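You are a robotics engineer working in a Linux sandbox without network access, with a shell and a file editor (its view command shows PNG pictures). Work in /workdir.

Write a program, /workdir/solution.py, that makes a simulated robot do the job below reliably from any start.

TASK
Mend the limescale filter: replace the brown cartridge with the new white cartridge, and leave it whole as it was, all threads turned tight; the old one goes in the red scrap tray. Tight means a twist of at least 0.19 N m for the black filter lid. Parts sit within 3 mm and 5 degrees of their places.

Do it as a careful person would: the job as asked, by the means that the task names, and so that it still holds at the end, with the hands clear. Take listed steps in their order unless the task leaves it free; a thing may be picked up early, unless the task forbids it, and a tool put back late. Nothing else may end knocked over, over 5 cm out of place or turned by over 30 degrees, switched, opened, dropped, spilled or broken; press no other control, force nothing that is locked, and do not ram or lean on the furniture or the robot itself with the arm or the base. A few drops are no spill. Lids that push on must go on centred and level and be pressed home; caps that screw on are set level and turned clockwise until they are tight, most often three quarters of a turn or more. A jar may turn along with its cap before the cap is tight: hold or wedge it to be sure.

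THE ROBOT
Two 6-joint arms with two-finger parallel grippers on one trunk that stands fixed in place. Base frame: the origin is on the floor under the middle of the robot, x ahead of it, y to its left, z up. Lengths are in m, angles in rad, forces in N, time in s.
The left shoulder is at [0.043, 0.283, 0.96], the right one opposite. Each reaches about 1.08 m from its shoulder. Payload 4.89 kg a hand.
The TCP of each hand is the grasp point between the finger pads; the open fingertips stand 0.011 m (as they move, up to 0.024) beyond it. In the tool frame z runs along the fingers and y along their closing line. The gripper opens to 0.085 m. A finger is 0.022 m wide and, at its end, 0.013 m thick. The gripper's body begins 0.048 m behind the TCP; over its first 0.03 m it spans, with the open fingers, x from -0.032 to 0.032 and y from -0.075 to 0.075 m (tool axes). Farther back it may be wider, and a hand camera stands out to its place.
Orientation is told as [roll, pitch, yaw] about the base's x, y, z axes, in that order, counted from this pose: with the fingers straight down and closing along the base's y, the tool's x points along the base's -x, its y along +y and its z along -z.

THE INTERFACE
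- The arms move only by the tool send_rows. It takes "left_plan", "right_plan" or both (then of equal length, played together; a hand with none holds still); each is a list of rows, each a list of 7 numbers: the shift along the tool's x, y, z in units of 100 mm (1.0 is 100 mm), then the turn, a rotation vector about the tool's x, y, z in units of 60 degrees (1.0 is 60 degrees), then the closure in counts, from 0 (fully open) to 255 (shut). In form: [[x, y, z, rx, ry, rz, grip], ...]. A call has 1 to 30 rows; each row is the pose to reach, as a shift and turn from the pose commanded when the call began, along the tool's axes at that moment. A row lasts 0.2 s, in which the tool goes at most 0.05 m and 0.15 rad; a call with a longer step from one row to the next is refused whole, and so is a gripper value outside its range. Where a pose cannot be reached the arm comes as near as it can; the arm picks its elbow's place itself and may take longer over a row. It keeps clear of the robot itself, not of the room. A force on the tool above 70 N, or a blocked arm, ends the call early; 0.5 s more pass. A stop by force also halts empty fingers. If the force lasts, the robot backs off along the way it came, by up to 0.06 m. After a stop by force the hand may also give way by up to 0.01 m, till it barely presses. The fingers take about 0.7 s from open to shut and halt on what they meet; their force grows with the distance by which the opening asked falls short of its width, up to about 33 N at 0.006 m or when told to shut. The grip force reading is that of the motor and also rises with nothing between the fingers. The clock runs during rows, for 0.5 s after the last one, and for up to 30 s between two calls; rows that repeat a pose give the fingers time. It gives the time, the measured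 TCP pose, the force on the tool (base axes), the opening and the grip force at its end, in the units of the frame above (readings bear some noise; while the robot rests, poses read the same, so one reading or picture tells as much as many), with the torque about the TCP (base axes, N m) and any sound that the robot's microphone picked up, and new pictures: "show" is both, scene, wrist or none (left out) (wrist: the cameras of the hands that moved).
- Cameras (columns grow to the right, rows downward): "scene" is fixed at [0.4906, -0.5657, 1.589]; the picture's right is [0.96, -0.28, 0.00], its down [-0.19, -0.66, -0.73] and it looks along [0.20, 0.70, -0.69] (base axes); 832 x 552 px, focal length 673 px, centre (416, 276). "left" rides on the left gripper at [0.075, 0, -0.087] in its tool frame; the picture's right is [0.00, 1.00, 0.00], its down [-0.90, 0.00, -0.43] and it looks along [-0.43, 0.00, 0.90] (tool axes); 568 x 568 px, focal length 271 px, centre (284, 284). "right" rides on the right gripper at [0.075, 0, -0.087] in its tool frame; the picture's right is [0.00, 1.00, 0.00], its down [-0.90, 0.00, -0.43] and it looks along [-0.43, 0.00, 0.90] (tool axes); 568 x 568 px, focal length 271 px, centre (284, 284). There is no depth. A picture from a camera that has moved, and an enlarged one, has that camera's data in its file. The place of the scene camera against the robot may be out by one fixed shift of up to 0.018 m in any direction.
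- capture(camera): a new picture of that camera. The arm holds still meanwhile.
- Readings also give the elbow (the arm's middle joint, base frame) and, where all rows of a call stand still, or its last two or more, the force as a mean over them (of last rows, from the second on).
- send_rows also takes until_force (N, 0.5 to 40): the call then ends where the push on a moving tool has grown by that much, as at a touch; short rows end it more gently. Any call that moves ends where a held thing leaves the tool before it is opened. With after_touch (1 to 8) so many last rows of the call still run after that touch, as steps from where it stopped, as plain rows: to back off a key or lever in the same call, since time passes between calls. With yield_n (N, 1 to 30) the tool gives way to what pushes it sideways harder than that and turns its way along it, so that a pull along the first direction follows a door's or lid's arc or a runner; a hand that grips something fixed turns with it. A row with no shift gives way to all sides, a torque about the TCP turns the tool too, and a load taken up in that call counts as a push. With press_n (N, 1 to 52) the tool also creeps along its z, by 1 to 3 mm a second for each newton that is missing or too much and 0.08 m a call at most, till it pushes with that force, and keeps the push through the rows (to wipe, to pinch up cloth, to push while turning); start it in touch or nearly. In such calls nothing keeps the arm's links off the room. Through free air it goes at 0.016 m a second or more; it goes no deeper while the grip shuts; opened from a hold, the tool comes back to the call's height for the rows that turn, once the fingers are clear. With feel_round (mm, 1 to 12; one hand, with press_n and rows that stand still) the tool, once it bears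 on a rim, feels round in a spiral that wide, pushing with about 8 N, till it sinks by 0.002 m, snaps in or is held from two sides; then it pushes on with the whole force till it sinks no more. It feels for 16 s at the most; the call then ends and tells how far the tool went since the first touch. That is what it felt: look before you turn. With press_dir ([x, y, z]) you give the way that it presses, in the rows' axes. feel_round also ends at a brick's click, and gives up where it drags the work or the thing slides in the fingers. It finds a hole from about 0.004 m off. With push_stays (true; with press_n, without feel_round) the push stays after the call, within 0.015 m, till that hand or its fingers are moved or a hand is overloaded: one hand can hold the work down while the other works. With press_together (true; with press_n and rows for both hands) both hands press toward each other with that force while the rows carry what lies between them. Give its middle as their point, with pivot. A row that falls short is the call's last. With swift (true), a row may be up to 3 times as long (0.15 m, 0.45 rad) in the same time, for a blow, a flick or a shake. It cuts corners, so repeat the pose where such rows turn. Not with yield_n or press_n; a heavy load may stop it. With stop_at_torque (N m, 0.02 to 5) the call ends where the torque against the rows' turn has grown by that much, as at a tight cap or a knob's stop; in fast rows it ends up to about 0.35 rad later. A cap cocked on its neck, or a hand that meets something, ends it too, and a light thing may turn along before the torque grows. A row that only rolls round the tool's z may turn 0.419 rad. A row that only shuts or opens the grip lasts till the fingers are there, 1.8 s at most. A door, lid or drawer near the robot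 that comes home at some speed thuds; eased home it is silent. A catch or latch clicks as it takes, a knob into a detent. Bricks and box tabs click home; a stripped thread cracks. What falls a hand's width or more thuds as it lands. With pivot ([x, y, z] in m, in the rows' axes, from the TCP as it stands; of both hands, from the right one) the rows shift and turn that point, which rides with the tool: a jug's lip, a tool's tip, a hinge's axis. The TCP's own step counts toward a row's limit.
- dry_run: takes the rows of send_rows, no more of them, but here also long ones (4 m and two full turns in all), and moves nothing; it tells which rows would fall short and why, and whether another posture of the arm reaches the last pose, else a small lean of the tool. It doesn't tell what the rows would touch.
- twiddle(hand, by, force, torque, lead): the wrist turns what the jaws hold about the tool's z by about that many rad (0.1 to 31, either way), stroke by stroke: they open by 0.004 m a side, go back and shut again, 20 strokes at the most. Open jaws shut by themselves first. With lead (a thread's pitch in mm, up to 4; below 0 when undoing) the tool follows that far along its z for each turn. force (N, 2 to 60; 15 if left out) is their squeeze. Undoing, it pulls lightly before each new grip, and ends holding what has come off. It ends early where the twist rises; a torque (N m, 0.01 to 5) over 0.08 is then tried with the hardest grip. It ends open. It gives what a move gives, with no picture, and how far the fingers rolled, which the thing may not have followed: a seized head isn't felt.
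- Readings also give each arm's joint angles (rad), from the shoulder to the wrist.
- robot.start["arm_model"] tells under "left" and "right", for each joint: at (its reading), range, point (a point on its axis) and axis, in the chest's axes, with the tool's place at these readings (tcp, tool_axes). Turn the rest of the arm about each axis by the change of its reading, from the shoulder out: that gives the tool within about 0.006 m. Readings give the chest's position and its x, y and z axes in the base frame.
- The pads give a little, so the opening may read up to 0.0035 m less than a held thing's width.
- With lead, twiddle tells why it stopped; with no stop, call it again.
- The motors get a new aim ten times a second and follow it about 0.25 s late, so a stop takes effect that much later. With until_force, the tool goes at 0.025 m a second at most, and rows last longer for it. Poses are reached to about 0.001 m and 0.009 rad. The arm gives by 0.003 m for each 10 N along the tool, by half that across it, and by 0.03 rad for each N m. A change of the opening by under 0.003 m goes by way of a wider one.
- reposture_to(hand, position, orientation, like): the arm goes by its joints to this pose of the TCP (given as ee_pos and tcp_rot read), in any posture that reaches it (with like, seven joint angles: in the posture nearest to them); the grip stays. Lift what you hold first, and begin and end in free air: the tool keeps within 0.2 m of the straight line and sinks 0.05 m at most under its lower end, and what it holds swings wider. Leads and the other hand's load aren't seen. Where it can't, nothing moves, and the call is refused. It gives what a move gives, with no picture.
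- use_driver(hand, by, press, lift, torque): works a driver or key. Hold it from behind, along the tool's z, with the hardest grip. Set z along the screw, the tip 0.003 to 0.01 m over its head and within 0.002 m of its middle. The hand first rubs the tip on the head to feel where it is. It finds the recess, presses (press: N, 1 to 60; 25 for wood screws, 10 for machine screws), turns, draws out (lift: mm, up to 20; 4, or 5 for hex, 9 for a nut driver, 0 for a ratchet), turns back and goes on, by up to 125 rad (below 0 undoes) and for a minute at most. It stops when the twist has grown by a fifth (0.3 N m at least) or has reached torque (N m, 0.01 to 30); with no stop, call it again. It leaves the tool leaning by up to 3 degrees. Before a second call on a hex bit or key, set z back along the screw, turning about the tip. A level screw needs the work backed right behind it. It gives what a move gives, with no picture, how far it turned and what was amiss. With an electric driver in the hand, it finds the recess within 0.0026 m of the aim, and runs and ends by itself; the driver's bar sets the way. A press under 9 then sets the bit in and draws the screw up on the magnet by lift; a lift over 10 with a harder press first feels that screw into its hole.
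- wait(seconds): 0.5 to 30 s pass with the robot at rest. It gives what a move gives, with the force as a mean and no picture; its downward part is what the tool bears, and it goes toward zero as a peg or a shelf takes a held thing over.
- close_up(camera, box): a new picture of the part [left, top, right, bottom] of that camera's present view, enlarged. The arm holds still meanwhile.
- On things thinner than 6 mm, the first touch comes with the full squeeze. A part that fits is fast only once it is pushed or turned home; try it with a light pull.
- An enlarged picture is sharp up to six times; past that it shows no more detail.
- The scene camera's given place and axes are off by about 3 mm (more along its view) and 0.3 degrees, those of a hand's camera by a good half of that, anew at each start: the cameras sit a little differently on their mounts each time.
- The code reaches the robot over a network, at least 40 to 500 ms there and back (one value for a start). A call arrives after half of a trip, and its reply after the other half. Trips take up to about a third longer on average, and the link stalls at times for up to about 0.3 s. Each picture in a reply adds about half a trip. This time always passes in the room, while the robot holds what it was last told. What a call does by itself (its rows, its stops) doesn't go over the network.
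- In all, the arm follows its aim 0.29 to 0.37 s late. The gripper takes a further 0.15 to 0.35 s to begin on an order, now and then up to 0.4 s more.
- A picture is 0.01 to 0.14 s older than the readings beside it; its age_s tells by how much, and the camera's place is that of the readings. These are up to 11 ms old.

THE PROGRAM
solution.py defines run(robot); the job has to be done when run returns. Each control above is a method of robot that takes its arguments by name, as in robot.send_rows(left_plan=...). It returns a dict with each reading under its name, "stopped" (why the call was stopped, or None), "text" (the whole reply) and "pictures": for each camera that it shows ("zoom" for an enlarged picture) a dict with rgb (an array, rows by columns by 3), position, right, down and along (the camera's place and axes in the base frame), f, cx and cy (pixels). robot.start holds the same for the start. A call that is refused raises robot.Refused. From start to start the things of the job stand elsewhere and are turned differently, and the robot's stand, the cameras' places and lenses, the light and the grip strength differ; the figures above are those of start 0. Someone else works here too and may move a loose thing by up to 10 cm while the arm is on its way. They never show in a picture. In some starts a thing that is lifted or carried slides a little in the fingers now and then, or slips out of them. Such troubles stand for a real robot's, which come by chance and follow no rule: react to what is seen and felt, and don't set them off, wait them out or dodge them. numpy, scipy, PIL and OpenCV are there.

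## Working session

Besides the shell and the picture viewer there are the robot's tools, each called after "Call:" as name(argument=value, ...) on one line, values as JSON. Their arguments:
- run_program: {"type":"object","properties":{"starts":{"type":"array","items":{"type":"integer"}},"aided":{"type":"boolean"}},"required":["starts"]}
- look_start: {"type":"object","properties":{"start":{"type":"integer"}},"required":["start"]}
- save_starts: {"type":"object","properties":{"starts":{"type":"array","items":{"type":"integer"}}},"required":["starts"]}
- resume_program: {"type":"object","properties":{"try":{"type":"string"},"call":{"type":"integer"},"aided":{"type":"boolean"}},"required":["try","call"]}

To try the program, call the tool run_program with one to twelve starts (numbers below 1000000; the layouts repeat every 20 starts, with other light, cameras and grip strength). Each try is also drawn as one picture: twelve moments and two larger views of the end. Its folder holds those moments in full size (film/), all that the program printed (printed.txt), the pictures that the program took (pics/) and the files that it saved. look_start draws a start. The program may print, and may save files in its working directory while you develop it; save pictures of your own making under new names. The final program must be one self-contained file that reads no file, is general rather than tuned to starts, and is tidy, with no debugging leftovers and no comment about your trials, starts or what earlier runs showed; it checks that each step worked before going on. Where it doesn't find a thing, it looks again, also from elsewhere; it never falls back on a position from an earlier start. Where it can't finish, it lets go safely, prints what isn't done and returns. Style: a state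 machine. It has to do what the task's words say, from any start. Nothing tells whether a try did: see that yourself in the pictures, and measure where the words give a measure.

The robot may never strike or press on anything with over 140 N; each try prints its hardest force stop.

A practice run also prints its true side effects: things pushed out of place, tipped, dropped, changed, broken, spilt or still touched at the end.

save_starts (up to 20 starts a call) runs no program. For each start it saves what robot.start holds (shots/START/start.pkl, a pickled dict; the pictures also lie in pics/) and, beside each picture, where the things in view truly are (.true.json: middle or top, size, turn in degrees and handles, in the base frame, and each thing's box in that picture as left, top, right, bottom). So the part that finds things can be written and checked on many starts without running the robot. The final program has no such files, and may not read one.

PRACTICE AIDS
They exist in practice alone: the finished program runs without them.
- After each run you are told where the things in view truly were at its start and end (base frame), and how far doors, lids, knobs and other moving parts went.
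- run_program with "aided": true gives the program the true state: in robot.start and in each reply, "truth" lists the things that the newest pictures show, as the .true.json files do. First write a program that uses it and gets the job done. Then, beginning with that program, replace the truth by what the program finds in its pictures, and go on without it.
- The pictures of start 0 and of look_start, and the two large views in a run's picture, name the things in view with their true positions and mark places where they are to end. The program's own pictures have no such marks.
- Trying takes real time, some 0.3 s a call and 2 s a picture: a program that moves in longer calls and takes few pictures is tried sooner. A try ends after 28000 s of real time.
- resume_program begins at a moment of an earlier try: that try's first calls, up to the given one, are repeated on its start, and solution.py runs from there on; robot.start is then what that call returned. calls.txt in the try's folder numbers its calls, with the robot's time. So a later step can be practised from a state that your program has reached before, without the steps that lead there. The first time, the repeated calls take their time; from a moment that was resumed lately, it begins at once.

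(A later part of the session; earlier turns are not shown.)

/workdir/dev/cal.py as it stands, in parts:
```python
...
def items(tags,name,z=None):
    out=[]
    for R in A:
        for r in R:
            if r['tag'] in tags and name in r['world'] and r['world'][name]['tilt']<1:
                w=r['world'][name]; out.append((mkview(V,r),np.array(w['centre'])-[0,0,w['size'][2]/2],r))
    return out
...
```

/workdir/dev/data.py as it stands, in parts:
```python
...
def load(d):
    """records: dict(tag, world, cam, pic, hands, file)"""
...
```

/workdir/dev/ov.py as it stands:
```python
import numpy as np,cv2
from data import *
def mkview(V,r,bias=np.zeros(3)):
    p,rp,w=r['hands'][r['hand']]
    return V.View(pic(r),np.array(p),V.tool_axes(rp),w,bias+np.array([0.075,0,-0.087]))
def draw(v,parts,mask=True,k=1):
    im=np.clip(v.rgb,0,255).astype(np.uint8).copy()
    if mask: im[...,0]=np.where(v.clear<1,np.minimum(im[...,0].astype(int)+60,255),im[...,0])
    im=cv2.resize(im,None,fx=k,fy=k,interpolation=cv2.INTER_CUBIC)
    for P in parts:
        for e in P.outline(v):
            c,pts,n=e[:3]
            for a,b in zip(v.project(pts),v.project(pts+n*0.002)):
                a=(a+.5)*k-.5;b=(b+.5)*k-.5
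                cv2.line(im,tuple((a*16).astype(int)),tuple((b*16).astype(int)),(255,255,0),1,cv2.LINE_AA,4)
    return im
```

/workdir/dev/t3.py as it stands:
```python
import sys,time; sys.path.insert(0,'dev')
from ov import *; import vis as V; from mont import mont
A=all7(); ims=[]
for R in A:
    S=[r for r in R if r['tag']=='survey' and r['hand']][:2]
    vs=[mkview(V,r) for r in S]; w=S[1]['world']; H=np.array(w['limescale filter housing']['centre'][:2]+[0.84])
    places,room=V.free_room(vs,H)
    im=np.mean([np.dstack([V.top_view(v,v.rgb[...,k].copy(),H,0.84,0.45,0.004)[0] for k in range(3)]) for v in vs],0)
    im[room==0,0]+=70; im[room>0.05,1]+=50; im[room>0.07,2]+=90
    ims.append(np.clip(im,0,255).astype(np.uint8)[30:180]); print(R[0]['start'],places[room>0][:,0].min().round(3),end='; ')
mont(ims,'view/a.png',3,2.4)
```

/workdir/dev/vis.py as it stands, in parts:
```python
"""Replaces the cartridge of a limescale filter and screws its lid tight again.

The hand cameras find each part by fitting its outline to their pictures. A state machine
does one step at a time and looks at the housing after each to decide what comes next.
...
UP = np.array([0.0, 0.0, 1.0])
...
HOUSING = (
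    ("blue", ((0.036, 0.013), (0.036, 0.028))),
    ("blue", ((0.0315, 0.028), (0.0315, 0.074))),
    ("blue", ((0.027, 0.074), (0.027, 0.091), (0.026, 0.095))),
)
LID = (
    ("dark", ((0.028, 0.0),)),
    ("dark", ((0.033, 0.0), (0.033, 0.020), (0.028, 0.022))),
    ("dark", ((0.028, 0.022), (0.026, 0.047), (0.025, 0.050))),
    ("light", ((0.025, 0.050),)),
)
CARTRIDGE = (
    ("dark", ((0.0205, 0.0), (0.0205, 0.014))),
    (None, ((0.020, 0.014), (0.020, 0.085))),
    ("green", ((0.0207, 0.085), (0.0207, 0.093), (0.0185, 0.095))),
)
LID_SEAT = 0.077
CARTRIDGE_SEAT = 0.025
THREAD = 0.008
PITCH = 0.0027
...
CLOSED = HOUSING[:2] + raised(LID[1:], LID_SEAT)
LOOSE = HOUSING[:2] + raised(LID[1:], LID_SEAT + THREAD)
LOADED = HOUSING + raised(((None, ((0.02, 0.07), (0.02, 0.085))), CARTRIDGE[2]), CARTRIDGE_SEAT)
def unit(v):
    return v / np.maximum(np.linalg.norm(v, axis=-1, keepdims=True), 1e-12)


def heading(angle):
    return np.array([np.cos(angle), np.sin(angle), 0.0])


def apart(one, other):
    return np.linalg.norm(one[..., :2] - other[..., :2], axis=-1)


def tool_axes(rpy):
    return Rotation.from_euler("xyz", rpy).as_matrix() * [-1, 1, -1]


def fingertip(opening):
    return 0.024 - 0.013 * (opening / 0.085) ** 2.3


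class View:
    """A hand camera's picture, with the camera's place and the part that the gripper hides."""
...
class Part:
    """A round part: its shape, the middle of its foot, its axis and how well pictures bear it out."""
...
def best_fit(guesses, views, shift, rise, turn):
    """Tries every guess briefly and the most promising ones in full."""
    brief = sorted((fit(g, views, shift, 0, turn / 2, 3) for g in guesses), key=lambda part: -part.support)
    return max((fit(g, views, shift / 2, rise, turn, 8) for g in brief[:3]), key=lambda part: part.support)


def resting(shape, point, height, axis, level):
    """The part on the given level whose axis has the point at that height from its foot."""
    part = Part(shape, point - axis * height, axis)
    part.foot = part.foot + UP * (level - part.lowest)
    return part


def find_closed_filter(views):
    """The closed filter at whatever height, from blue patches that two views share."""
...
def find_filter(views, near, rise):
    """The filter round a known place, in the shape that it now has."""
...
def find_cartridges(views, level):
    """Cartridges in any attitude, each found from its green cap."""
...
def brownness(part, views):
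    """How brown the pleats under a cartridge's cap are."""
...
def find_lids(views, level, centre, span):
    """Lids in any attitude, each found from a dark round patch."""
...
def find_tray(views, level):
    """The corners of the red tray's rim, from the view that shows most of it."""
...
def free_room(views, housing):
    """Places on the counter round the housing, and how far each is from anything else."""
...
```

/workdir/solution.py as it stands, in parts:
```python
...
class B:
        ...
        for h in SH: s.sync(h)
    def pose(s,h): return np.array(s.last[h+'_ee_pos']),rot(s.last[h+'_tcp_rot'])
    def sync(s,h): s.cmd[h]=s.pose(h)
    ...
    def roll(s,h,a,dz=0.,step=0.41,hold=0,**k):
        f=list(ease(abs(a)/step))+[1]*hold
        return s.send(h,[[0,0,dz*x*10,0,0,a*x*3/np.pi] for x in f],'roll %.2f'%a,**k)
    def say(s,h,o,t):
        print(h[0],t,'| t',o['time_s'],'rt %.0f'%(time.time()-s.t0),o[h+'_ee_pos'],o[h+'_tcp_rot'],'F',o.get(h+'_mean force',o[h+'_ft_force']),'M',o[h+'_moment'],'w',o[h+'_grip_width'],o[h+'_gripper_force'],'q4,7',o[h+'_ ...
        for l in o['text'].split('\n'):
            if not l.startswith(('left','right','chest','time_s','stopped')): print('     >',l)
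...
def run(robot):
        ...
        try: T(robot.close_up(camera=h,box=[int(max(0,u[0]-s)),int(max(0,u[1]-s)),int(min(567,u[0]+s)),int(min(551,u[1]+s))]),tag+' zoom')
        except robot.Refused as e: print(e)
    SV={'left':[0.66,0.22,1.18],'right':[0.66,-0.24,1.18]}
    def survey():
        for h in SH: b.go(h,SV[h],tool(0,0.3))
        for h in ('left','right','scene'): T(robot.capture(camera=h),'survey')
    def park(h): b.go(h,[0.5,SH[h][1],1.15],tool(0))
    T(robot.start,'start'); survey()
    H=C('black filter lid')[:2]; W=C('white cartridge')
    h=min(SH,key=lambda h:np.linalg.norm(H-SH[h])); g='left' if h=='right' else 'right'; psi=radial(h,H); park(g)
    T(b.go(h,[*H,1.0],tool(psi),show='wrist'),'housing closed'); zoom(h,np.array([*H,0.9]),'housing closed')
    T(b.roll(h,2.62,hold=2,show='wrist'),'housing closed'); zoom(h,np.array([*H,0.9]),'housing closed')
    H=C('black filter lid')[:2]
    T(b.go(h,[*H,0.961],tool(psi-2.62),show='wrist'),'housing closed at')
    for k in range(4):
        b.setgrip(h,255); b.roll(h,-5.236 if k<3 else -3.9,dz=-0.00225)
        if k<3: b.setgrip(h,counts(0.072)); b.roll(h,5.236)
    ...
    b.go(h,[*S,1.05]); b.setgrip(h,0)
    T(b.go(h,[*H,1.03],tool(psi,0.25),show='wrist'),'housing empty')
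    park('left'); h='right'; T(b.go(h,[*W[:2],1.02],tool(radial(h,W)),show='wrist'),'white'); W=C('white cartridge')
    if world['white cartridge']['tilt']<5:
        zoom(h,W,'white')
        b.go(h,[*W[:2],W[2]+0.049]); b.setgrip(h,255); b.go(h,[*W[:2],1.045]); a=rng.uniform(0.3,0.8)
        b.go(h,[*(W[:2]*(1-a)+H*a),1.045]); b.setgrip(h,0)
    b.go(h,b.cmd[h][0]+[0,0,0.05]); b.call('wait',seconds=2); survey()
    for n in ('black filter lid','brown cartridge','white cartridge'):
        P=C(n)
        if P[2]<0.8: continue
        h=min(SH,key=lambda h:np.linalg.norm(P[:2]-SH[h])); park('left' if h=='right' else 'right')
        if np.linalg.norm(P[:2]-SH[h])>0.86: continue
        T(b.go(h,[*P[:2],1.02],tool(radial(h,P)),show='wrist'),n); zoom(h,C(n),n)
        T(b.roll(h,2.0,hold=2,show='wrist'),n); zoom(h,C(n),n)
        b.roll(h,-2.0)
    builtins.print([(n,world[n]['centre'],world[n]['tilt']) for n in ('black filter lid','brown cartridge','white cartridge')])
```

```bash
cd /workdir; sed -i 's/0.84,0.45,0.004/0.84,0.6,0.004/; s/\[30:180\]/[70:220]/' dev/t3.py
cat > dev/main.py <<'E'
class Setback(Exception):
    """A step went wrong; the job can go on after a fresh look."""


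class Unfinished(Exception):
    """The job can't be completed."""


@dataclass
class Pose:
    """A place of the TCP, the hand's heading and how far its fingers lean forward along it."""

    position: np.ndarray
    yaw: float
    lean: float = 0.0

    @property
    def axes(self):
        return tool_axes([0.0, -self.lean, self.yaw])

    def shifted(self, by):
        return replace(self, position=self.position + by)

    def at_height(self, z):
        return self.shifted(UP * (z - self.position[2]))


def eased(rows):
    """The shares of a way of so many full-speed rows, with a soft start and end."""
    for number in count(max(1, int(np.ceil(rows)))):
        k = np.arange(1, number + 1)
        speed = np.minimum(1, np.minimum(k / 2, k[::-1] / 3))
        if speed.sum() >= rows:
            return list(np.cumsum(speed) / speed.sum())


class Hand:
    """One arm with its gripper and camera."""

    OPEN = 0.085
    LEAST_SLACK = 0.003

    def __init__(self, robot, side):
        self.robot, self.side = robot, side
        self.sign = 1 if side == "left" else -1
        self.shoulder = np.add(robot.start["chest position"], robot.start["arm_model"][side]["point"][0])
        self.mount = np.array([0.075, 0.0, -0.087])
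        self.calibrated = False
        self.closure = 0
        self.load = None
        self.read(robot.start, adopt=True)

    def read(self, reply, adopt):
        """Takes in the readings; after a stop the measured pose is the new commanded one."""
        readings = {key.split("_", 1)[1]: value for key, value in reply.items() if key.startswith(self.side + "_")}
        self.tcp, self.axes = np.array(readings["ee_pos"]), tool_axes(readings["tcp_rot"])
        self.opening = readings["grip_width"]
        self.force = np.array(readings.get("mean force", readings["ft_force"]))
        self.twist = abs(readings["moment"][2])
        if adopt:
            _, pitch, yaw = readings["tcp_rot"]
            turns = round((self.radial(self.tcp) - readings["joint angles"][6] - yaw) / (2 * np.pi))
            self.aim, self.aim_axes = Pose(self.tcp, yaw + 2 * np.pi * turns, -pitch), self.axes

    def radial(self, point):
        """The heading of the arm when it reaches over the point."""
        way = (point - self.shoulder)[:2]
        return np.arctan2(way[1], way[0]) + self.sign * np.arcsin(0.134 / max(np.linalg.norm(way), 0.2))

    def slack(self, position, axes):
        """How much farther the arm could stretch at this pose."""
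        centre = position - 0.242 * axes[:, 2]
        ahead = heading(self.radial(centre))
        wrist = centre - 0.1 * unit(np.cross(np.cross(ahead, UP), axes[:, 2])) - self.shoulder
        return 0.817 - np.hypot(wrist @ ahead, wrist[2])

    def outward_tilt(self, pose):
        """The least outward tilt of the fingers that brings a pose within reach."""
        hinge = np.cross(heading(self.radial(pose.position)), UP)
        for angle in np.arange(0, 0.9, 0.01):
            if self.slack(pose.position, Rotation.from_rotvec(hinge * angle).as_matrix() @ pose.axes) >= self.LEAST_SLACK:
                return hinge * angle
        raise Setback("a place is out of reach")

    def send(self, steps, show="none", **limits):
        """Plays (shift, turn) steps in the tool's axes. Only the given limits may stop them."""
        rows = [[*map(float, np.r_[shift * 10, turn * 3 / np.pi]), self.closure] for shift, turn in steps]
        reply = self.robot.send_rows(**{f"{self.side}_plan": rows}, show=show, **limits)
        self.read(reply, adopt=bool(reply["stopped"]))
        if self.load and self.opening < 0.03:
            self.load = None
            raise Setback("the part slipped out of the fingers")
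        if reply["stopped"] and not limits:
            raise Setback(reply["stopped"])
        return reply

    def move(self, goal, step=0.045, **limits):
        """Goes straight to a pose and tells whether a limit stopped it."""
        start = self.aim
        tilts = Rotation.from_matrix(self.aim_axes @ start.axes.T).as_rotvec(), self.outward_tilt(goal)
        way, turn, lean = goal.position - start.position, goal.yaw - start.yaw, goal.lean - start.lean
        angle = np.hypot(turn, lean) + np.linalg.norm(tilts[1] - tilts[0])
        path = []
        for share in eased(max(np.linalg.norm(way) / step, angle / 0.14)) + [1, 1]:
            pose = Pose(start.position + share * way, start.yaw + share * turn, start.lean + share * lean)
            tilt = Rotation.from_rotvec(tilts[0] + share * (tilts[1] - tilts[0]))
            path.append((pose, tilt.as_matrix() @ pose.axes))
        for leg in np.array_split(np.arange(len(path)), int(np.ceil(len(path) / 22))):
            to_tool = self.aim_axes.T
            steps = [
                (to_tool @ (pose.position - self.aim.position), Rotation.from_matrix(to_tool @ axes).as_rotvec())
                for pose, axes in (path[i] for i in leg)
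            ]
            if self.send(steps, **limits)["stopped"]:
                return True
            self.aim, self.aim_axes = path[leg[-1]]
        return False

    def feel(self, goal, step=0.005):
        """Goes slowly toward a pose and tells whether it touched something."""
        return self.move(goal, step, until_force=5)

    def spin(self, angle, sink=0.0, step=0.41, **limits):
        """Rolls the upright hand clockwise while it sinks, and tells whether a limit stopped it."""
        shift, turn = np.array([0.0, 0.0, sink]), np.array([0.0, 0.0, angle])
        if self.send([(shift * share, turn * share) for share in eased(abs(angle) / step) + [1, 1]], **limits)["stopped"]:
            return True
        self.aim = Pose(self.aim.position + self.aim_axes @ shift, self.aim.yaw - angle, self.aim.lean)
        self.aim_axes = self.aim_axes @ Rotation.from_rotvec(turn).as_matrix()
        return False

    def rest(self, show="none"):
        return self.send([(np.zeros(3), np.zeros(3))], show)

    def open(self, width=OPEN):
        self.load = None
        closure = round(255 * (1 - min(width / self.OPEN, 1)))
        if closure != self.closure:
            self.closure = closure
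            self.rest()

    def clasp(self, width):
        self.open(0.0)
        if abs(self.opening - width) > 0.005:
            raise Setback("the fingers missed the part")

    def look(self):
        picture = self.rest("wrist")["pictures"][self.side]
        return View(picture, self.tcp, self.axes, self.opening, self.mount)

    def park(self):
        home = Pose(self.shoulder + [0.44, 0.0, 0.19], 0.0)
        if np.linalg.norm(self.aim.position - home.position) > 0.01:
            self.move(home)

    def held(self, part, position, axes):
        """A part as it sits in the tool's frame once the jaws have centred it."""
        centred = np.array([1.0, 0.0, 1.0])
        return Part(part.shape, (part.foot - position) @ axes * centred, unit(part.axis @ axes * centred))


def grip_on(part):
    """The point of a part that the middle of the pads is to meet, and the part's width there."""
    if part.shape == CARTRIDGE:
        depth, width = 0.008 + 0.012 * np.sin(part.tilt), 0.041
    else:
        depth, width = 0.015, 0.0536 if part.tilt < INVERTED else 0.066
    return part.foot + part.axis * (part.height - depth if part.tilt < INVERTED else depth), width


def balls(part):
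    """A part as balls (x, y, z, radius) that the hand is to keep clear of."""
    return [[*(part.foot + part.axis * h), r] for _, rings in part.shape for r, h in rings]


class State(Enum):
    SURVEY = auto()
    GAUGE = auto()
    INSPECT = auto()
    UNSCREW = auto()
    TAKE_OUT = auto()
    SCRAP_OLD = auto()
    INSERT_NEW = auto()
    FIT_LID = auto()
    TIGHTEN = auto()
    RECOVER = auto()
    DONE = auto()


UPRIGHT = 0.12
INVERTED = 2.3
SWING = 2.45
TIGHT = 0.3
NAMES = {"lid": "black filter lid", "brown": "brown cartridge", "white": "white cartridge"}
HAND_BALLS = np.array(
    [[0, side * y, z, r] for side in (-1, 1) for y, z, r in ((0.04, 0.006, 0.012), (0.055, -0.03, 0.02), (0.045, -0.065, 0.033))]
    + [[0.075, 0, -0.087, 0.03], [0, 0, -0.15, 0.045], [0, 0, -0.24, 0.06]]
)


class Job:
    """The state machine: each state's method does its step and returns the next state."""

    def __init__(self, robot):
        self.hands = [Hand(robot, "left"), Hand(robot, "right")]
        self.hand = self.hands[1]
        self.filter = self.tray = self.inside = self.carried = None
        self.parts = {}
        self.views = []
        self.tried_spots = []
        self.visits = dict.fromkeys(State, 0)
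        self.gauged = self.scrapped = self.swapped = self.tight = False

    @property
    def level(self):
        return self.filter.foot[2]

    def step(self, state):
        self.visits[state] += 1
        if self.visits[state] > {State.INSPECT: 24, State.RECOVER: 10}.get(state, 5):
            raise Unfinished(f"the step {state.name} kept failing")
        return getattr(self, state.name.lower())()

    def left_to_do(self):
        steps = (
            (self.scrapped, "the brown cartridge is not in the red tray"),
            (self.swapped, "the white cartridge is not in the filter"),
            (self.tight, "the lid is not screwed tight again"),
        )
        return "; ".join(words for done, words in steps if not done)

    # States

    def survey(self):
        for views in self.overviews():
            self.filter = find_closed_filter(views)
            if self.filter and self.filter.support > 0.6:
                self.parts = {"white": part for part in self.candidates("white", views, self.filter.foot, 0.7)[:1]}
                self.tray = find_tray(views, self.level)
                return State.GAUGE
        self.filter = None
        raise Unfinished("the filter is nowhere to be seen")

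    def gauge(self):
        """Finds the counter's height by touching the lid with shut fingers."""
        self.use(self.nearest(self.filter.foot))
        self.view_filter()
        hand, height = self.hand, self.filter.height + fingertip(0.0)
        touch = Pose(self.filter.foot + UP * height, hand.aim.yaw)
        hand.open(0.0)
        if not hand.feel(touch.shifted(-UP * 0.012), 0.002):
            raise Setback("the fingers missed the lid")
        self.filter.foot[2] = hand.tcp[2] - height
        self.gauged = True
        self.rise()
        hand.open()
        return State.INSPECT

    def inspect(self):
        """Looks at the filter and picks the next step from what is in and on it."""
        if not self.hand.calibrated:
            self.calibrate()
        view = self.view_filter()
        if self.filter.shape in (CLOSED, LOOSE):
            if not self.swapped or self.tight and self.filter.shape == LOOSE:
                return State.UNSCREW
            return State.DONE if self.tight else State.TIGHTEN
        self.tight = self.swapped = False
        self.inside = self.cartridge_inside(view)
        if self.inside == "brown":
            return State.TAKE_OUT
        if not self.scrapped:
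            return State.SCRAP_OLD
        if self.inside is None:
            return State.INSERT_NEW
        self.swapped = abs(self.parts["white"].foot[2] - self.level - CARTRIDGE_SEAT) < 0.004
        return State.FIT_LID if self.swapped else State.TAKE_OUT

    def unscrew(self):
        """Each stroke rises a little more than the thread: when nothing pulls back, the lid is off."""
        self.tight = self.swapped = False
        hand, lid, width = self.reach_for_lid(-SWING)
        pull = 0.0025
        for _ in range(7):
            hand.clasp(width)
            hand.spin(-2 * SWING, -PITCH * SWING / np.pi - pull)
            if hand.force[2] > -3.5:
                break
            hand.open(width + 0.018)
            hand.spin(2 * SWING, pull)
        else:
            raise Setback("the lid doesn't come off")
        self.lift("lid", Part(LID, hand.tcp + lid, UP))
        self.put_aside()
        return State.INSPECT

    def take_out(self):
        """Takes the old cartridge to the tray, or a new one that didn't seat to the counter."""
        name = self.inside
        self.pick(name, self.tray_middle() if name == "brown" else None)
        if name == "white":
            self.put_aside()
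            return State.INSPECT
        self.put_in_tray()
        return State.SCRAP_OLD

    def scrap_old(self):
        """Sees that the old cartridge is in the tray, and brings it there if not."""
        part, view = self.examine("brown")
        rim = find_tray([view], self.level)
        self.tray = self.tray if rim is None else rim
        if self.tray is not None and cv2.pointPolygonTest(self.tray, tuple(part.middle[:2]), True) > 0.015:
            self.scrapped = True
            return State.INSPECT
        self.pick("brown", self.tray_middle())
        self.put_in_tray()
        return State.SCRAP_OLD

    def insert_new(self):
        self.mount("white", CARTRIDGE_SEAT)
        return State.INSPECT

    def fit_lid(self):
        self.mount("lid", LID_SEAT + THREAD)
        return State.INSPECT

    def tighten(self):
        """Turns the lid in long strokes till it bites, then in small steps till it is tight."""
        hand, _, width = self.reach_for_lid(SWING - 0.1)
        start = hand.aim
        for _ in range(7):
            hand.clasp(width)
            stroke = 2 * SWING - 0.2
            bites = hand.spin(stroke, PITCH * stroke / (2 * np.pi) + 0.001, 0.2, stop_at_torque=0.15)
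            while (bites or hand.twist > 0.1) and not self.tight and hand.aim.yaw > start.yaw - stroke - 0.55:
                bites = hand.spin(0.04)
                self.tight = hand.twist >= TIGHT
            height = hand.tcp[2]
            hand.open(width + 0.018)
            if self.tight:
                self.rise()
                hand.open()
                return State.INSPECT
            hand.spin(hand.aim.yaw - start.yaw, hand.aim.position[2] - height)
        return State.UNSCREW

    def recover(self):
        if self.hand.load:
            self.put_aside()
        elif self.filter:
            self.hand.open(max(self.hand.opening + 0.02, 0.06))
            self.rise()
        self.hand.open()
        return State.INSPECT if self.gauged else State.SURVEY

    # Looking

    def overviews(self):
        """Yields a growing set of views of the counter, each time from other places."""
        self.views = []
        for ahead, aside, height, lean, yaw in ((0.6, 0.19, 0.22, 0.3, 0), (0.68, 0.02, 0.2, 0.2, 0.6), (0.5, 0.2, 0.3, 0.55, -0.5)):
            for hand in sorted(self.hands, key=lambda hand: hand is not self.hand):
                hand.move(Pose(hand.shoulder + [ahead, -hand.sign * aside, height], hand.sign * yaw, lean))
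                self.views.append(hand.look())
            yield self.views

    def hover(self, point, turn=0.0):
        """A view of a point from close above."""
        self.travel(Pose(point, self.hand.radial(point) + turn))
        return self.hand.look()

    def view_filter(self):
        """Looks at the filter from close above, wherever it has got to."""
        rise = 0.0 if self.hand.calibrated else 0.003
        for _ in range(4):
            known = self.filter.foot
            view = self.hover(known)
            seen = find_filter([view], known, rise)
            if seen.support < 0.5:
                found = (find_filter(views, known, rise) for views in self.overviews())
                seen = next((part for part in found if part.support > 0.5), None)
                if seen is None:
                    raise Unfinished("the filter is nowhere to be seen")
                self.use(self.hand)
                view = None
            if self.gauged:
                seen.foot[2] = known[2]
            self.filter = seen
            if view and apart(seen.foot, known) < 0.02:
                return view
        raise Setback("the filter can't be made out")

    def calibrate(self):
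        """Finds where the hand's camera sits on its mount, from two sides of the filter."""
        hand = self.hand
        views = [self.view_filter()]
        hand.spin(SWING)
        views.append(hand.look())
        hand.spin(-SWING)
        fits = [fit(self.filter, [view], 0.004, 0.003, rounds=9) for view in views]
        model = np.vstack([np.c_[np.eye(3)[:, :2], -view.tool] for view in views])
        seen = np.concatenate([part.foot - UP * self.level for part in fits])
        offset = np.linalg.lstsq(model, seen, rcond=None)[0][2:]
        if min(part.support for part in fits) < 0.5 or np.linalg.norm(offset) > 0.012:
            raise Setback("the two views of the filter disagree")
        hand.mount = hand.mount + offset
        hand.calibrated = True

    def cartridge_inside(self, view):
        """Which cartridge stands in the housing, if any."""
        heights = CARTRIDGE_SEAT + np.array([0, 0.012, 0.025, 0.04, 0.06])
        cap = best_fit([Part(CARTRIDGE[1:], self.filter.foot + UP * h, UP) for h in heights], [view], 0.003, 0.006, 0)
        if cap.support < 0.55:
            return None
        name = "brown" if brownness(cap, [view]) > 0.25 else "white"
        self.parts[name] = replace(cap, shape=CARTRIDGE)
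        return name

    def candidates(self, name, views, near, span):
        """What may be the named part within a span of a place, the likeliest first."""
        if name == "lid":
            found = [part for part in find_lids(views, self.level, near, span) if part.support > 0.45]
        else:
            found = find_cartridges(views, self.level)
            found = [part for part in found if (brownness(part, views) > 0.25) == (name == "brown")]
        return [
            part
            for part in found
            if apart(part.middle, near) < span
            and -0.012 < part.lowest - self.level < 0.1
            and apart(part.middle, self.nearest(part.middle).shoulder) < 1.0
        ]

    def guesses(self, name):
        """Yields places to look for a part: where it was last, then whatever looks like it."""
        if name in self.parts:
            yield self.parts.pop(name), True
        for views in self.overviews():
            for part in self.candidates(name, views, self.filter.foot, 0.6)[:3]:
                yield part, False

    def examine(self, name):
        """Finds a loose part and measures it from close above."""
        for guess, known in self.guesses(name):
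            self.use(self.nearest(guess.middle))
            views = [self.hover(guess.middle)]
            part = refit(guess, views)
            if not known or part.support < 0.6:
                views.append(self.hover(guess.middle, 1.8))
                found = self.candidates(name, views, guess.middle, 0.17)
                if not found:
                    continue
                part = refit(found[0], views)
            self.parts[name] = part
            return part, views[0]
        raise Unfinished(f"the {NAMES[name]} is nowhere to be seen")

    def tray_middle(self):
        if self.tray is None:
            rims = (find_tray(views, self.level) for views in self.overviews())
            self.tray = next((rim for rim in rims if rim is not None), None)
        if self.tray is None:
            raise Unfinished("the red tray is nowhere to be seen")
        return np.r_[self.tray.mean(axis=0), self.level + 0.004]

    # Planning

    def nearest(self, point):
        return min(self.hands, key=lambda hand: apart(point, hand.shoulder))

    def travel_height(self, load):
        return self.level + (0.212 if load and load.shape == CARTRIDGE else 0.185)

    def obstacles(self, name):
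        around = [part for other, part in self.parts.items() if other != name] + [self.filter]
        found = [ball for part in around for ball in balls(part)] + [[*self.filter.foot, 0.07]]
        if self.tray is not None:
            sides = np.linspace(self.tray, np.roll(self.tray, 1, axis=0), 9).reshape(-1, 2)
            found += [[x, y, self.level + 0.025, 0.01] for x, y in sides]
        return np.array(found)

    def strain(self, hand, pose, part, obstacles):
        """How awkward a pose is; infinite where the arm can't go straight down to it."""
        axes, turn = pose.axes, abs(pose.yaw - hand.radial(pose.position))
        slack = min(hand.slack(pose.at_height(z).position, axes) for z in (pose.position[2], self.travel_height(part)))
        centres = pose.position + HAND_BALLS[:, :3] @ axes.T
        if slack < hand.LEAST_SLACK or turn > 2.6 or centres[-1, 0] > max(pose.position[0], self.filter.foot[0]) + 0.03:
            return np.inf
        gaps = np.linalg.norm(centres[:, None] - obstacles[:, :3], axis=2) - HAND_BALLS[:, 3:] - obstacles[:, 3]
        return abs(pose.lean) + 0.1 * turn + 10 * max(0.015 - slack, 0) + 60 * max(0.008 - gaps.min(), 0)

    def releases(self, hand, load, place, lean, turns=(0, 0.5, -0.5, 1, -1, 1.5, -1.5)):
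        """The poses that stand a held part on a place."""
        for turn in turns:
            pose = Pose(place, hand.radial(place) + turn, lean)
            part = resting(load.shape, place, load.height / 2, pose.axes @ load.axis, place[2])
            yield replace(pose, position=part.foot - pose.axes @ load.foot)

    def grasps(self, hand, part):
        """The poses that grip a part with the jaws square to its axis."""
        point, radial = grip_on(part)[0], hand.radial(part.middle)
        if np.sin(part.tilt) < UPRIGHT:
            yaws = radial + np.array([0, 0.5, -0.5, 1, -1, 1.5, -1.5])
        else:
            yaws = np.arctan2(part.axis[1], part.axis[0]) + np.pi * np.arange(-2, 3)
        for yaw, lean in product(yaws, (0, 0.1, 0.2, 0.3, 0.45, 0.6)):
            pose = Pose(point, yaw, lean)
            yield pose.shifted(-0.01 * pose.axes[:, 2])

    def plan(self, name, place):
        """The hand and grasp that best take a part up and can also bring it to the place."""
        part, obstacles = self.parts[name], self.obstacles(name)
        options = []
        for hand in self.hands:
            for grasp in self.grasps(hand, part):
                cost = self.strain(hand, grasp, part, obstacles) + 0.1 * (hand is not self.hand)
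                if cost < np.inf and place is not None:
                    poses = self.releases(hand, hand.held(part, grasp.position, grasp.axes), place, grasp.lean)
                    cost += min(self.strain(hand, pose, part, obstacles) for pose in poses)
                options.append((cost, hand, grasp))
        cost, hand, grasp = min(options, key=lambda option: option[0])
        if cost == np.inf:
            raise Unfinished(f"the {NAMES[name]} is out of reach")
        return hand, grasp

    def best_release(self, place, lean):
        hand, obstacles = self.hand, self.obstacles(self.carried)
        poses = list(self.releases(hand, hand.load, place, lean))
        return min(poses, key=lambda pose: self.strain(hand, pose, hand.load, obstacles))

    def free_spot(self):
        """A clear place on the counter, near the hand and not tried before."""
        places, room = free_room(self.views, self.filter.foot)
        wanted = (room > 0.036) & (apart(places, self.filter.foot) > 0.14) & (places[..., 0] < self.filter.foot[0] + 0.03)
        wanted &= apart(places, self.hand.shoulder) < 0.85
        for part in self.parts.values():
            wanted &= apart(places, part.middle) > 0.12
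        for spot in self.tried_spots:
            wanted &= apart(places, spot) > 0.05
        if not wanted.any():
            raise Unfinished("there is no free place on the counter")
        cost = apart(places, self.hand.tcp) + 15 * np.maximum(0.055 - room, 0)
        return places[wanted][np.argmin(cost[wanted])]

    # Handling

    def use(self, hand):
        """Makes a hand the working one, with the other out of its way."""
        for other in self.hands:
            if other is not hand:
                other.park()
        self.hand = hand
        if self.gauged and not hand.calibrated:
            self.calibrate()

    def rise(self):
        hand, height = self.hand, self.travel_height(self.hand.load)
        if hand.aim.position[2] < height - 0.002:
            hand.move(hand.aim.at_height(height), 0.025)

    def travel(self, pose):
        """Goes over everything on the counter to the place above a pose."""
        self.rise()
        self.hand.move(pose.at_height(self.travel_height(self.hand.load)))

    def reach_for_lid(self, turn):
        """Brings the open hand round the lid on the housing, wound up for a stroke."""
        hand = self.nearest(self.filter.foot)
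        if hand is not self.hand:
            self.use(hand)
            self.view_filter()
        lid = Part(LID, self.filter.foot + UP * (self.filter.height - 0.05), UP)
        point, width = grip_on(lid)
        grasp = Pose(point + UP * 0.01, hand.radial(point))
        self.travel(grasp)
        hand.spin(-turn)
        if hand.feel(replace(grasp, yaw=hand.aim.yaw)):
            raise Setback("the fingers met the lid")
        seen = fit(self.filter, [hand.look()], 0.003)
        if seen.support < 0.5 or apart(seen.foot, self.filter.foot) > 0.004:
            raise Setback("the filter has moved")
        return hand, lid.foot - hand.tcp, width

    def pick(self, name, place):
        """Takes up a part in a way that lets the hand bring it to the place."""
        hand, grasp = self.plan(name, place)
        self.use(hand)
        part = self.parts[name]
        width = grip_on(part)[1]
        self.travel(grasp)
        hand.open(width + 0.028)
        if hand.feel(grasp):
            raise Setback(f"the fingers met something at the {NAMES[name]}")
        visible = part.shape[1:] if name == self.inside else part.shape
        seen = fit(replace(part, shape=visible), [hand.look()], 0.003, 0.001)
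        if seen.support < 0.45 or apart(seen.foot, part.foot) > 0.005:
            raise Setback(f"the {NAMES[name]} has moved")
        hand.clasp(width)
        self.lift(name, replace(part, foot=(part.foot + seen.foot) / 2))

    def lift(self, name, part):
        hand = self.hand
        self.parts.pop(name, None)
        self.carried, self.inside = name, None
        hand.load = hand.held(part, hand.tcp, hand.axes)
        if hand.move(hand.aim.shifted(UP * 0.03), 0.004, until_force=10):
            hand.load = None
            raise Setback(f"the {NAMES[name]} is stuck")
        self.rise()

    def set_down(self, pose, leeway):
        """Lowers the held part till it bears, and lets go only there."""
        hand = self.hand
        touched = hand.feel(pose.shifted(UP * 0.02)) or hand.feel(pose.shifted(-UP * 0.008), 0.0025)
        if not touched or hand.tcp[2] - pose.position[2] > leeway:
            raise Setback(f"the {NAMES[self.carried]} didn't come to rest where it should")
        foot = pose.position + pose.axes @ hand.load.foot
        self.parts[self.carried] = Part(hand.load.shape, foot, pose.axes @ hand.load.axis)
        hand.open(hand.opening + 0.028)
        self.rise()
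        hand.open()

    def put_aside(self):
        spot = self.free_spot()
        pose = self.best_release(spot, self.hand.aim.lean)
        self.travel(pose)
        self.tried_spots.append(spot)
        self.set_down(pose, 0.022)
        self.tried_spots.pop()

    def put_in_tray(self):
        for _ in range(3):
            middle = self.tray_middle()
            pose = self.best_release(middle, self.hand.aim.lean)
            self.travel(pose)
            self.tray = find_tray([self.hand.look()], self.level)
            if self.tray is None:
                break
            if apart(self.tray_middle(), middle) < 0.02:
                return self.set_down(pose, 0.022)
        raise Setback("the red tray has moved")

    def mount(self, name, seat):
        """Brings a loose part to its seat in or on the housing."""
        self.examine(name)
        place = self.filter.foot + UP * seat
        self.pick(name, place)
        pose = self.best_release(place, self.hand.aim.lean)
        self.travel(pose)
        seen = fit(replace(self.filter, shape=HOUSING[:2]), [self.hand.look()], 0.003)
        if seen.support < 0.22 or apart(seen.foot, place) > 0.004:
            raise Setback("the filter has moved")
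        self.set_down(pose, 0.016)

    def withdraw(self):
        """Sets down whatever is still held and takes both hands clear."""
        if self.hand.load:
            self.recover()
        if self.filter:
            self.hand.open()
            self.rise()
        for hand in self.hands:
            hand.park()


def refit(part, views):
    """Measures a part anew near its known pose; one that is nearly upright counts as upright."""
    if part.tilt > UPRIGHT:
        part = fit(part, views, 0.004, 0.003, 0.08, 9)
    if part.tilt <= UPRIGHT:
        part = fit(Part(part.shape, part.middle - UP * part.height / 2, UP), views, 0.004, 0.003, 0, 9)
    return part


def run(robot):
    job, state = Job(robot), State.SURVEY
    try:
        while state is not State.DONE:
            try:
                state = job.step(state)
            except (Setback, robot.Refused) as trouble:
                print(f"{state.name}: {trouble}")
                state = State.RECOVER
        print("The filter has its new cartridge, its lid is tight and the old cartridge is in the red tray.")
    except Unfinished as reason:
        print(f"Not done, as {reason}: {job.left_to_do()}.")
    try:
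        job.withdraw()
    except (Setback, Unfinished, robot.Refused) as trouble:
        print(f"The hands couldn't be taken clear: {trouble}")
E
cat > dev/harness.py <<'E'


# ---------------- dev harness ----------------
import time as _time, traceback as _tb, builtins as _b
_log = open('log.txt', 'w'); _W = {}; _T = [0.0]
np.set_printoptions(precision=4, suppress=True, linewidth=250)
def L(*a): _b.print(*a, file=_log, flush=True)
def print(*a): L('PRINT', *a); _b.print(*a)
_SN = {HOUSING: 'empty', LOADED: 'loaded', CLOSED: 'closed', LOOSE: 'loose', LID: 'lid', CARTRIDGE: 'cart', CARTRIDGE[1:]: 'cap', HOUSING[:2]: 'body', LID[1:]: 'lidtop'}
def _P(p):
    if p is None: return 'None'
    n = _SN.get(p.shape, '?'); s = '%s foot %s tilt %.2f hd %.2f sup %.2f' % (n, p.foot, p.tilt, np.arctan2(p.axis[1], p.axis[0]), p.support)
    names = {'lid': ['black filter lid'], 'cart': ['white cartridge', 'brown cartridge'], 'cap': ['white cartridge', 'brown cartridge']}.get(n, ['limescale filter housing'])
    es = [(p.middle if n in ('lid', 'cart', 'cap') else p.foot + UP * 0.047) - _W[k]['centre'] for k in names if k in _W]
    if es: s += ' ERR %s' % np.round(min(es, key=np.linalg.norm) * 1e3, 1)
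    return s
def _truth(o):
    t = [x for x in o.get('truth', []) if 'centre' in x and any(k in x['name'] for k in ('cartridge', 'housing', 'filter lid', 'scrap'))]
    ch = [x for x in t if x['name'] not in _W or np.abs(np.subtract(_W[x['name']]['centre'], x['centre'])).max() > 0.0005 or _W[x['name']]['tilt'] != x['tilt']]
    for x in t: _W[x['name']] = x
    if ch: L('       T', [(x['name'][:5], x['centre'], x['yaw'], x['tilt']) for x in ch])
class _R:
    def __init__(s, r): s.r = r; s.start = r.start; s.Refused = r.Refused; s.n = 0; _truth(r.start)
    def send_rows(s, **k):
        o = s.r.send_rows(**k); h = 'left' if 'left_plan' in k else 'right'; s.n += 1; _T[0] = o['time_s']
        rows = k[h + '_plan']
        L('    #%d %s t%.0f n%d g%d' % (s.n, h[0], o['time_s'], len(rows), rows[-1][6]), o[h + '_ee_pos'], o[h + '_tcp_rot'], 'F', o.get(h + '_mean force', o[h + '_ft_force']), 'Mz', o[h + '_moment'][2], 'w', o[h + '_grip_width'], 'q', o[h + '_joint angles'][3::3], 'PIC' if o.get('pictures') else '', 'STOP ' + o['stopped'][:110] if o['stopped'] else '', *[l for l in o['text'].split('\n') if 'sound' in l or 'hear' in l])
        _truth(o); return o
def _show(x):
    if isinstance(x, Part): return _P(x)
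    if isinstance(x, Pose): return 'Pose(%s %.2f %.2f)' % (x.position, x.yaw, x.lean)
    if isinstance(x, Hand): return x.side
    if isinstance(x, (tuple, list)): return '[' + ', '.join(_show(y) for y in x) + ']'
    if isinstance(x, View): return 'view'
    return str(x).replace('\n', '')
def _wrap(cls, name, after=None):
    f = getattr(cls, name)
    def g(s, *a, **k):
        if name == 'step': L('==', a[0].name, 't%.0f' % _T[0])
        t = _time.process_time(); r = f(s, *a, **k)
        if name != 'step': L('  %s%s -> %s' % (name, _show(a), _show(r)), after(s) if after else '', '(%.1fs)' % (_time.process_time() - t))
        return r
    setattr(cls, name, g)
for _n in ('step', 'examine', 'candidates', 'plan', 'best_release', 'free_spot', 'tray_middle'): _wrap(Job, _n)
_wrap(Job, 'view_filter', lambda s: _P(s.filter)); _wrap(Job, 'gauge', lambda s: s.level); _wrap(Job, 'survey', lambda s: _P(s.filter))
_wrap(Job, 'calibrate', lambda s: (s.hand.mount - [0.075, 0, -0.087]) * 1e3)
_wrap(Job, 'cartridge_inside', lambda s: [_P(p) for p in s.parts.values() if apart(p.foot, s.filter.foot) < 0.03])
_wrap(Job, 'lift', lambda s: 'load %s' % s.hand.load.foot)
_fit = fit
def fit(*a, **k):
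    import sys
    p = _fit(*a, **k); who = sys._getframe(1).f_code.co_name
    if who in ('pick', 'mount', 'reach_for_lid', 'refit'): L('  fit in', who, _P(p), 'moved', np.round((p.foot - a[0].foot) * 1e3, 1))
    return p
_run = run
def run(robot):
    try: _run(_R(robot))
    except Exception: L(_tb.format_exc()); _b.print(_tb.format_exc()[-900:])
    _b.print('t %.0f' % _T[0])
E
cat > dev/build.sh <<'E'
#!/bin/bash
# usage: build.sh [extra files...]   (no args: final program)
cd /workdir
{ cat dev/vis.py; echo; echo; cat dev/main.py; for f in "$@"; do cat dev/$f.py; done; } > solution.py
python3 dev/lint.py solution.py $([ $# = 0 ] && echo -u) && python3 -c "import ast;ast.parse(open('solution.py').read())"
E
chmod +x dev/build.sh; dev/build.sh; dev/build.sh harness; wc -l solution.py
```

```text
unused local tip in __init__
unused local side in __init__
unused local circle in outline
unused local circle in blackness
unused local to_tool in move
NO ATTR LEAST_SLACK 474
NO ATTR OPEN 530
unused globals []
unused attrs ['__init__', 'fit_lid', 'gauge', 'insert_new', 'inspect', 'run', 'scrap_old', 'survey', 'take_out', 'tighten', 'unscrew']
lint done
NO ATTR LEAST_SLACK 474
NO ATTR OPEN 530
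lint done
1142 solution.py
```

Call:
run_program(starts=[4,18], aided=true)

```text
start 4: the program ran to its end; ended at 370 s after 136 calls; force stops 0; side effects: none; picture: runs/008_start4/film.png
truly, at the start (base frame, m): limescale filter housing middle [0.873, -0.103, 0.887], turned -70.0 degrees; white cartridge middle [0.8, -0.461, 0.891], turned -133.0 degrees; black filter lid middle [0.873, -0.103, 0.942], turned -70.0 degrees; filter scrap top [0.827, 0.121, 0.844], turned -99.0 degrees; red scrap tray middle [0.827, 0.121, 0.857], turned -99.0 degrees
truly, at the end (base frame, m): limescale filter housing middle [0.874, -0.103, 0.887], turned -70.0 degrees; black filter lid middle [0.874, -0.103, 0.942], turned -147.0 degrees; brown cartridge middle [0.817, 0.108, 0.891], turned -56.0 degrees; filter scrap top [0.827, 0.121, 0.844], turned -99.0 degrees; small grey tray middle [0.786, -0.426, 0.846], turned -92.0 degrees
truly, parts that move: bucket handle turns from 93 (shut) to -93 (open) degrees: 93 at the start, 93 to 93 on the way, 93 at the end
The filter has its new cartridge, its lid is tight and the old cartridge is in the red tray.
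t 370

start 18: the program ran to its end; ended at 478 s after 184 calls; force stops 0; side effects: none; picture: runs/008_start18/film.png
truly, at the start (base frame, m): limescale filter housing middle [0.823, 0.053, 0.887], turned -42.0 degrees; white cartridge middle [0.821, -0.196, 0.891], turned -42.0 degrees; black filter lid middle [0.823, 0.053, 0.942], turned -42.0 degrees; filter scrap top [0.811, 0.301, 0.844], turned -69.0 degrees; red scrap tray middle [0.811, 0.301, 0.857], turned -69.0 degrees; small grey tray middle [0.782, -0.221, 0.846], turned -98.0 degrees
truly, at the end (base frame, m): limescale filter housing middle [0.823, 0.053, 0.887], turned -42.0 degrees; black filter lid middle [0.823, 0.053, 0.942], turned -145.0 degrees; brown cartridge middle [0.807, 0.302, 0.891], turned -24.0 degrees; filter scrap top [0.811, 0.301, 0.844], turned -69.0 degrees; limescale filter leaflet middle [1.072, 0.057, 0.973], turned -94.0 degrees; red scrap tray middle [0.811, 0.301, 0.857], turned -69.0 degrees; small grey tray middle [0.782, -0.221, 0.846], turned -98.0 degrees; measuring jug middle [1.26, 0.08, 0.912], turned -90.0 degrees
INSERT_NEW: the white cartridge didn't come to rest where it should
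INSERT_NEW: the white cartridge didn't come to rest where it should
The filter has its new cartridge, its lid is tight and the old cartridge is in the red tray.
t 478
```

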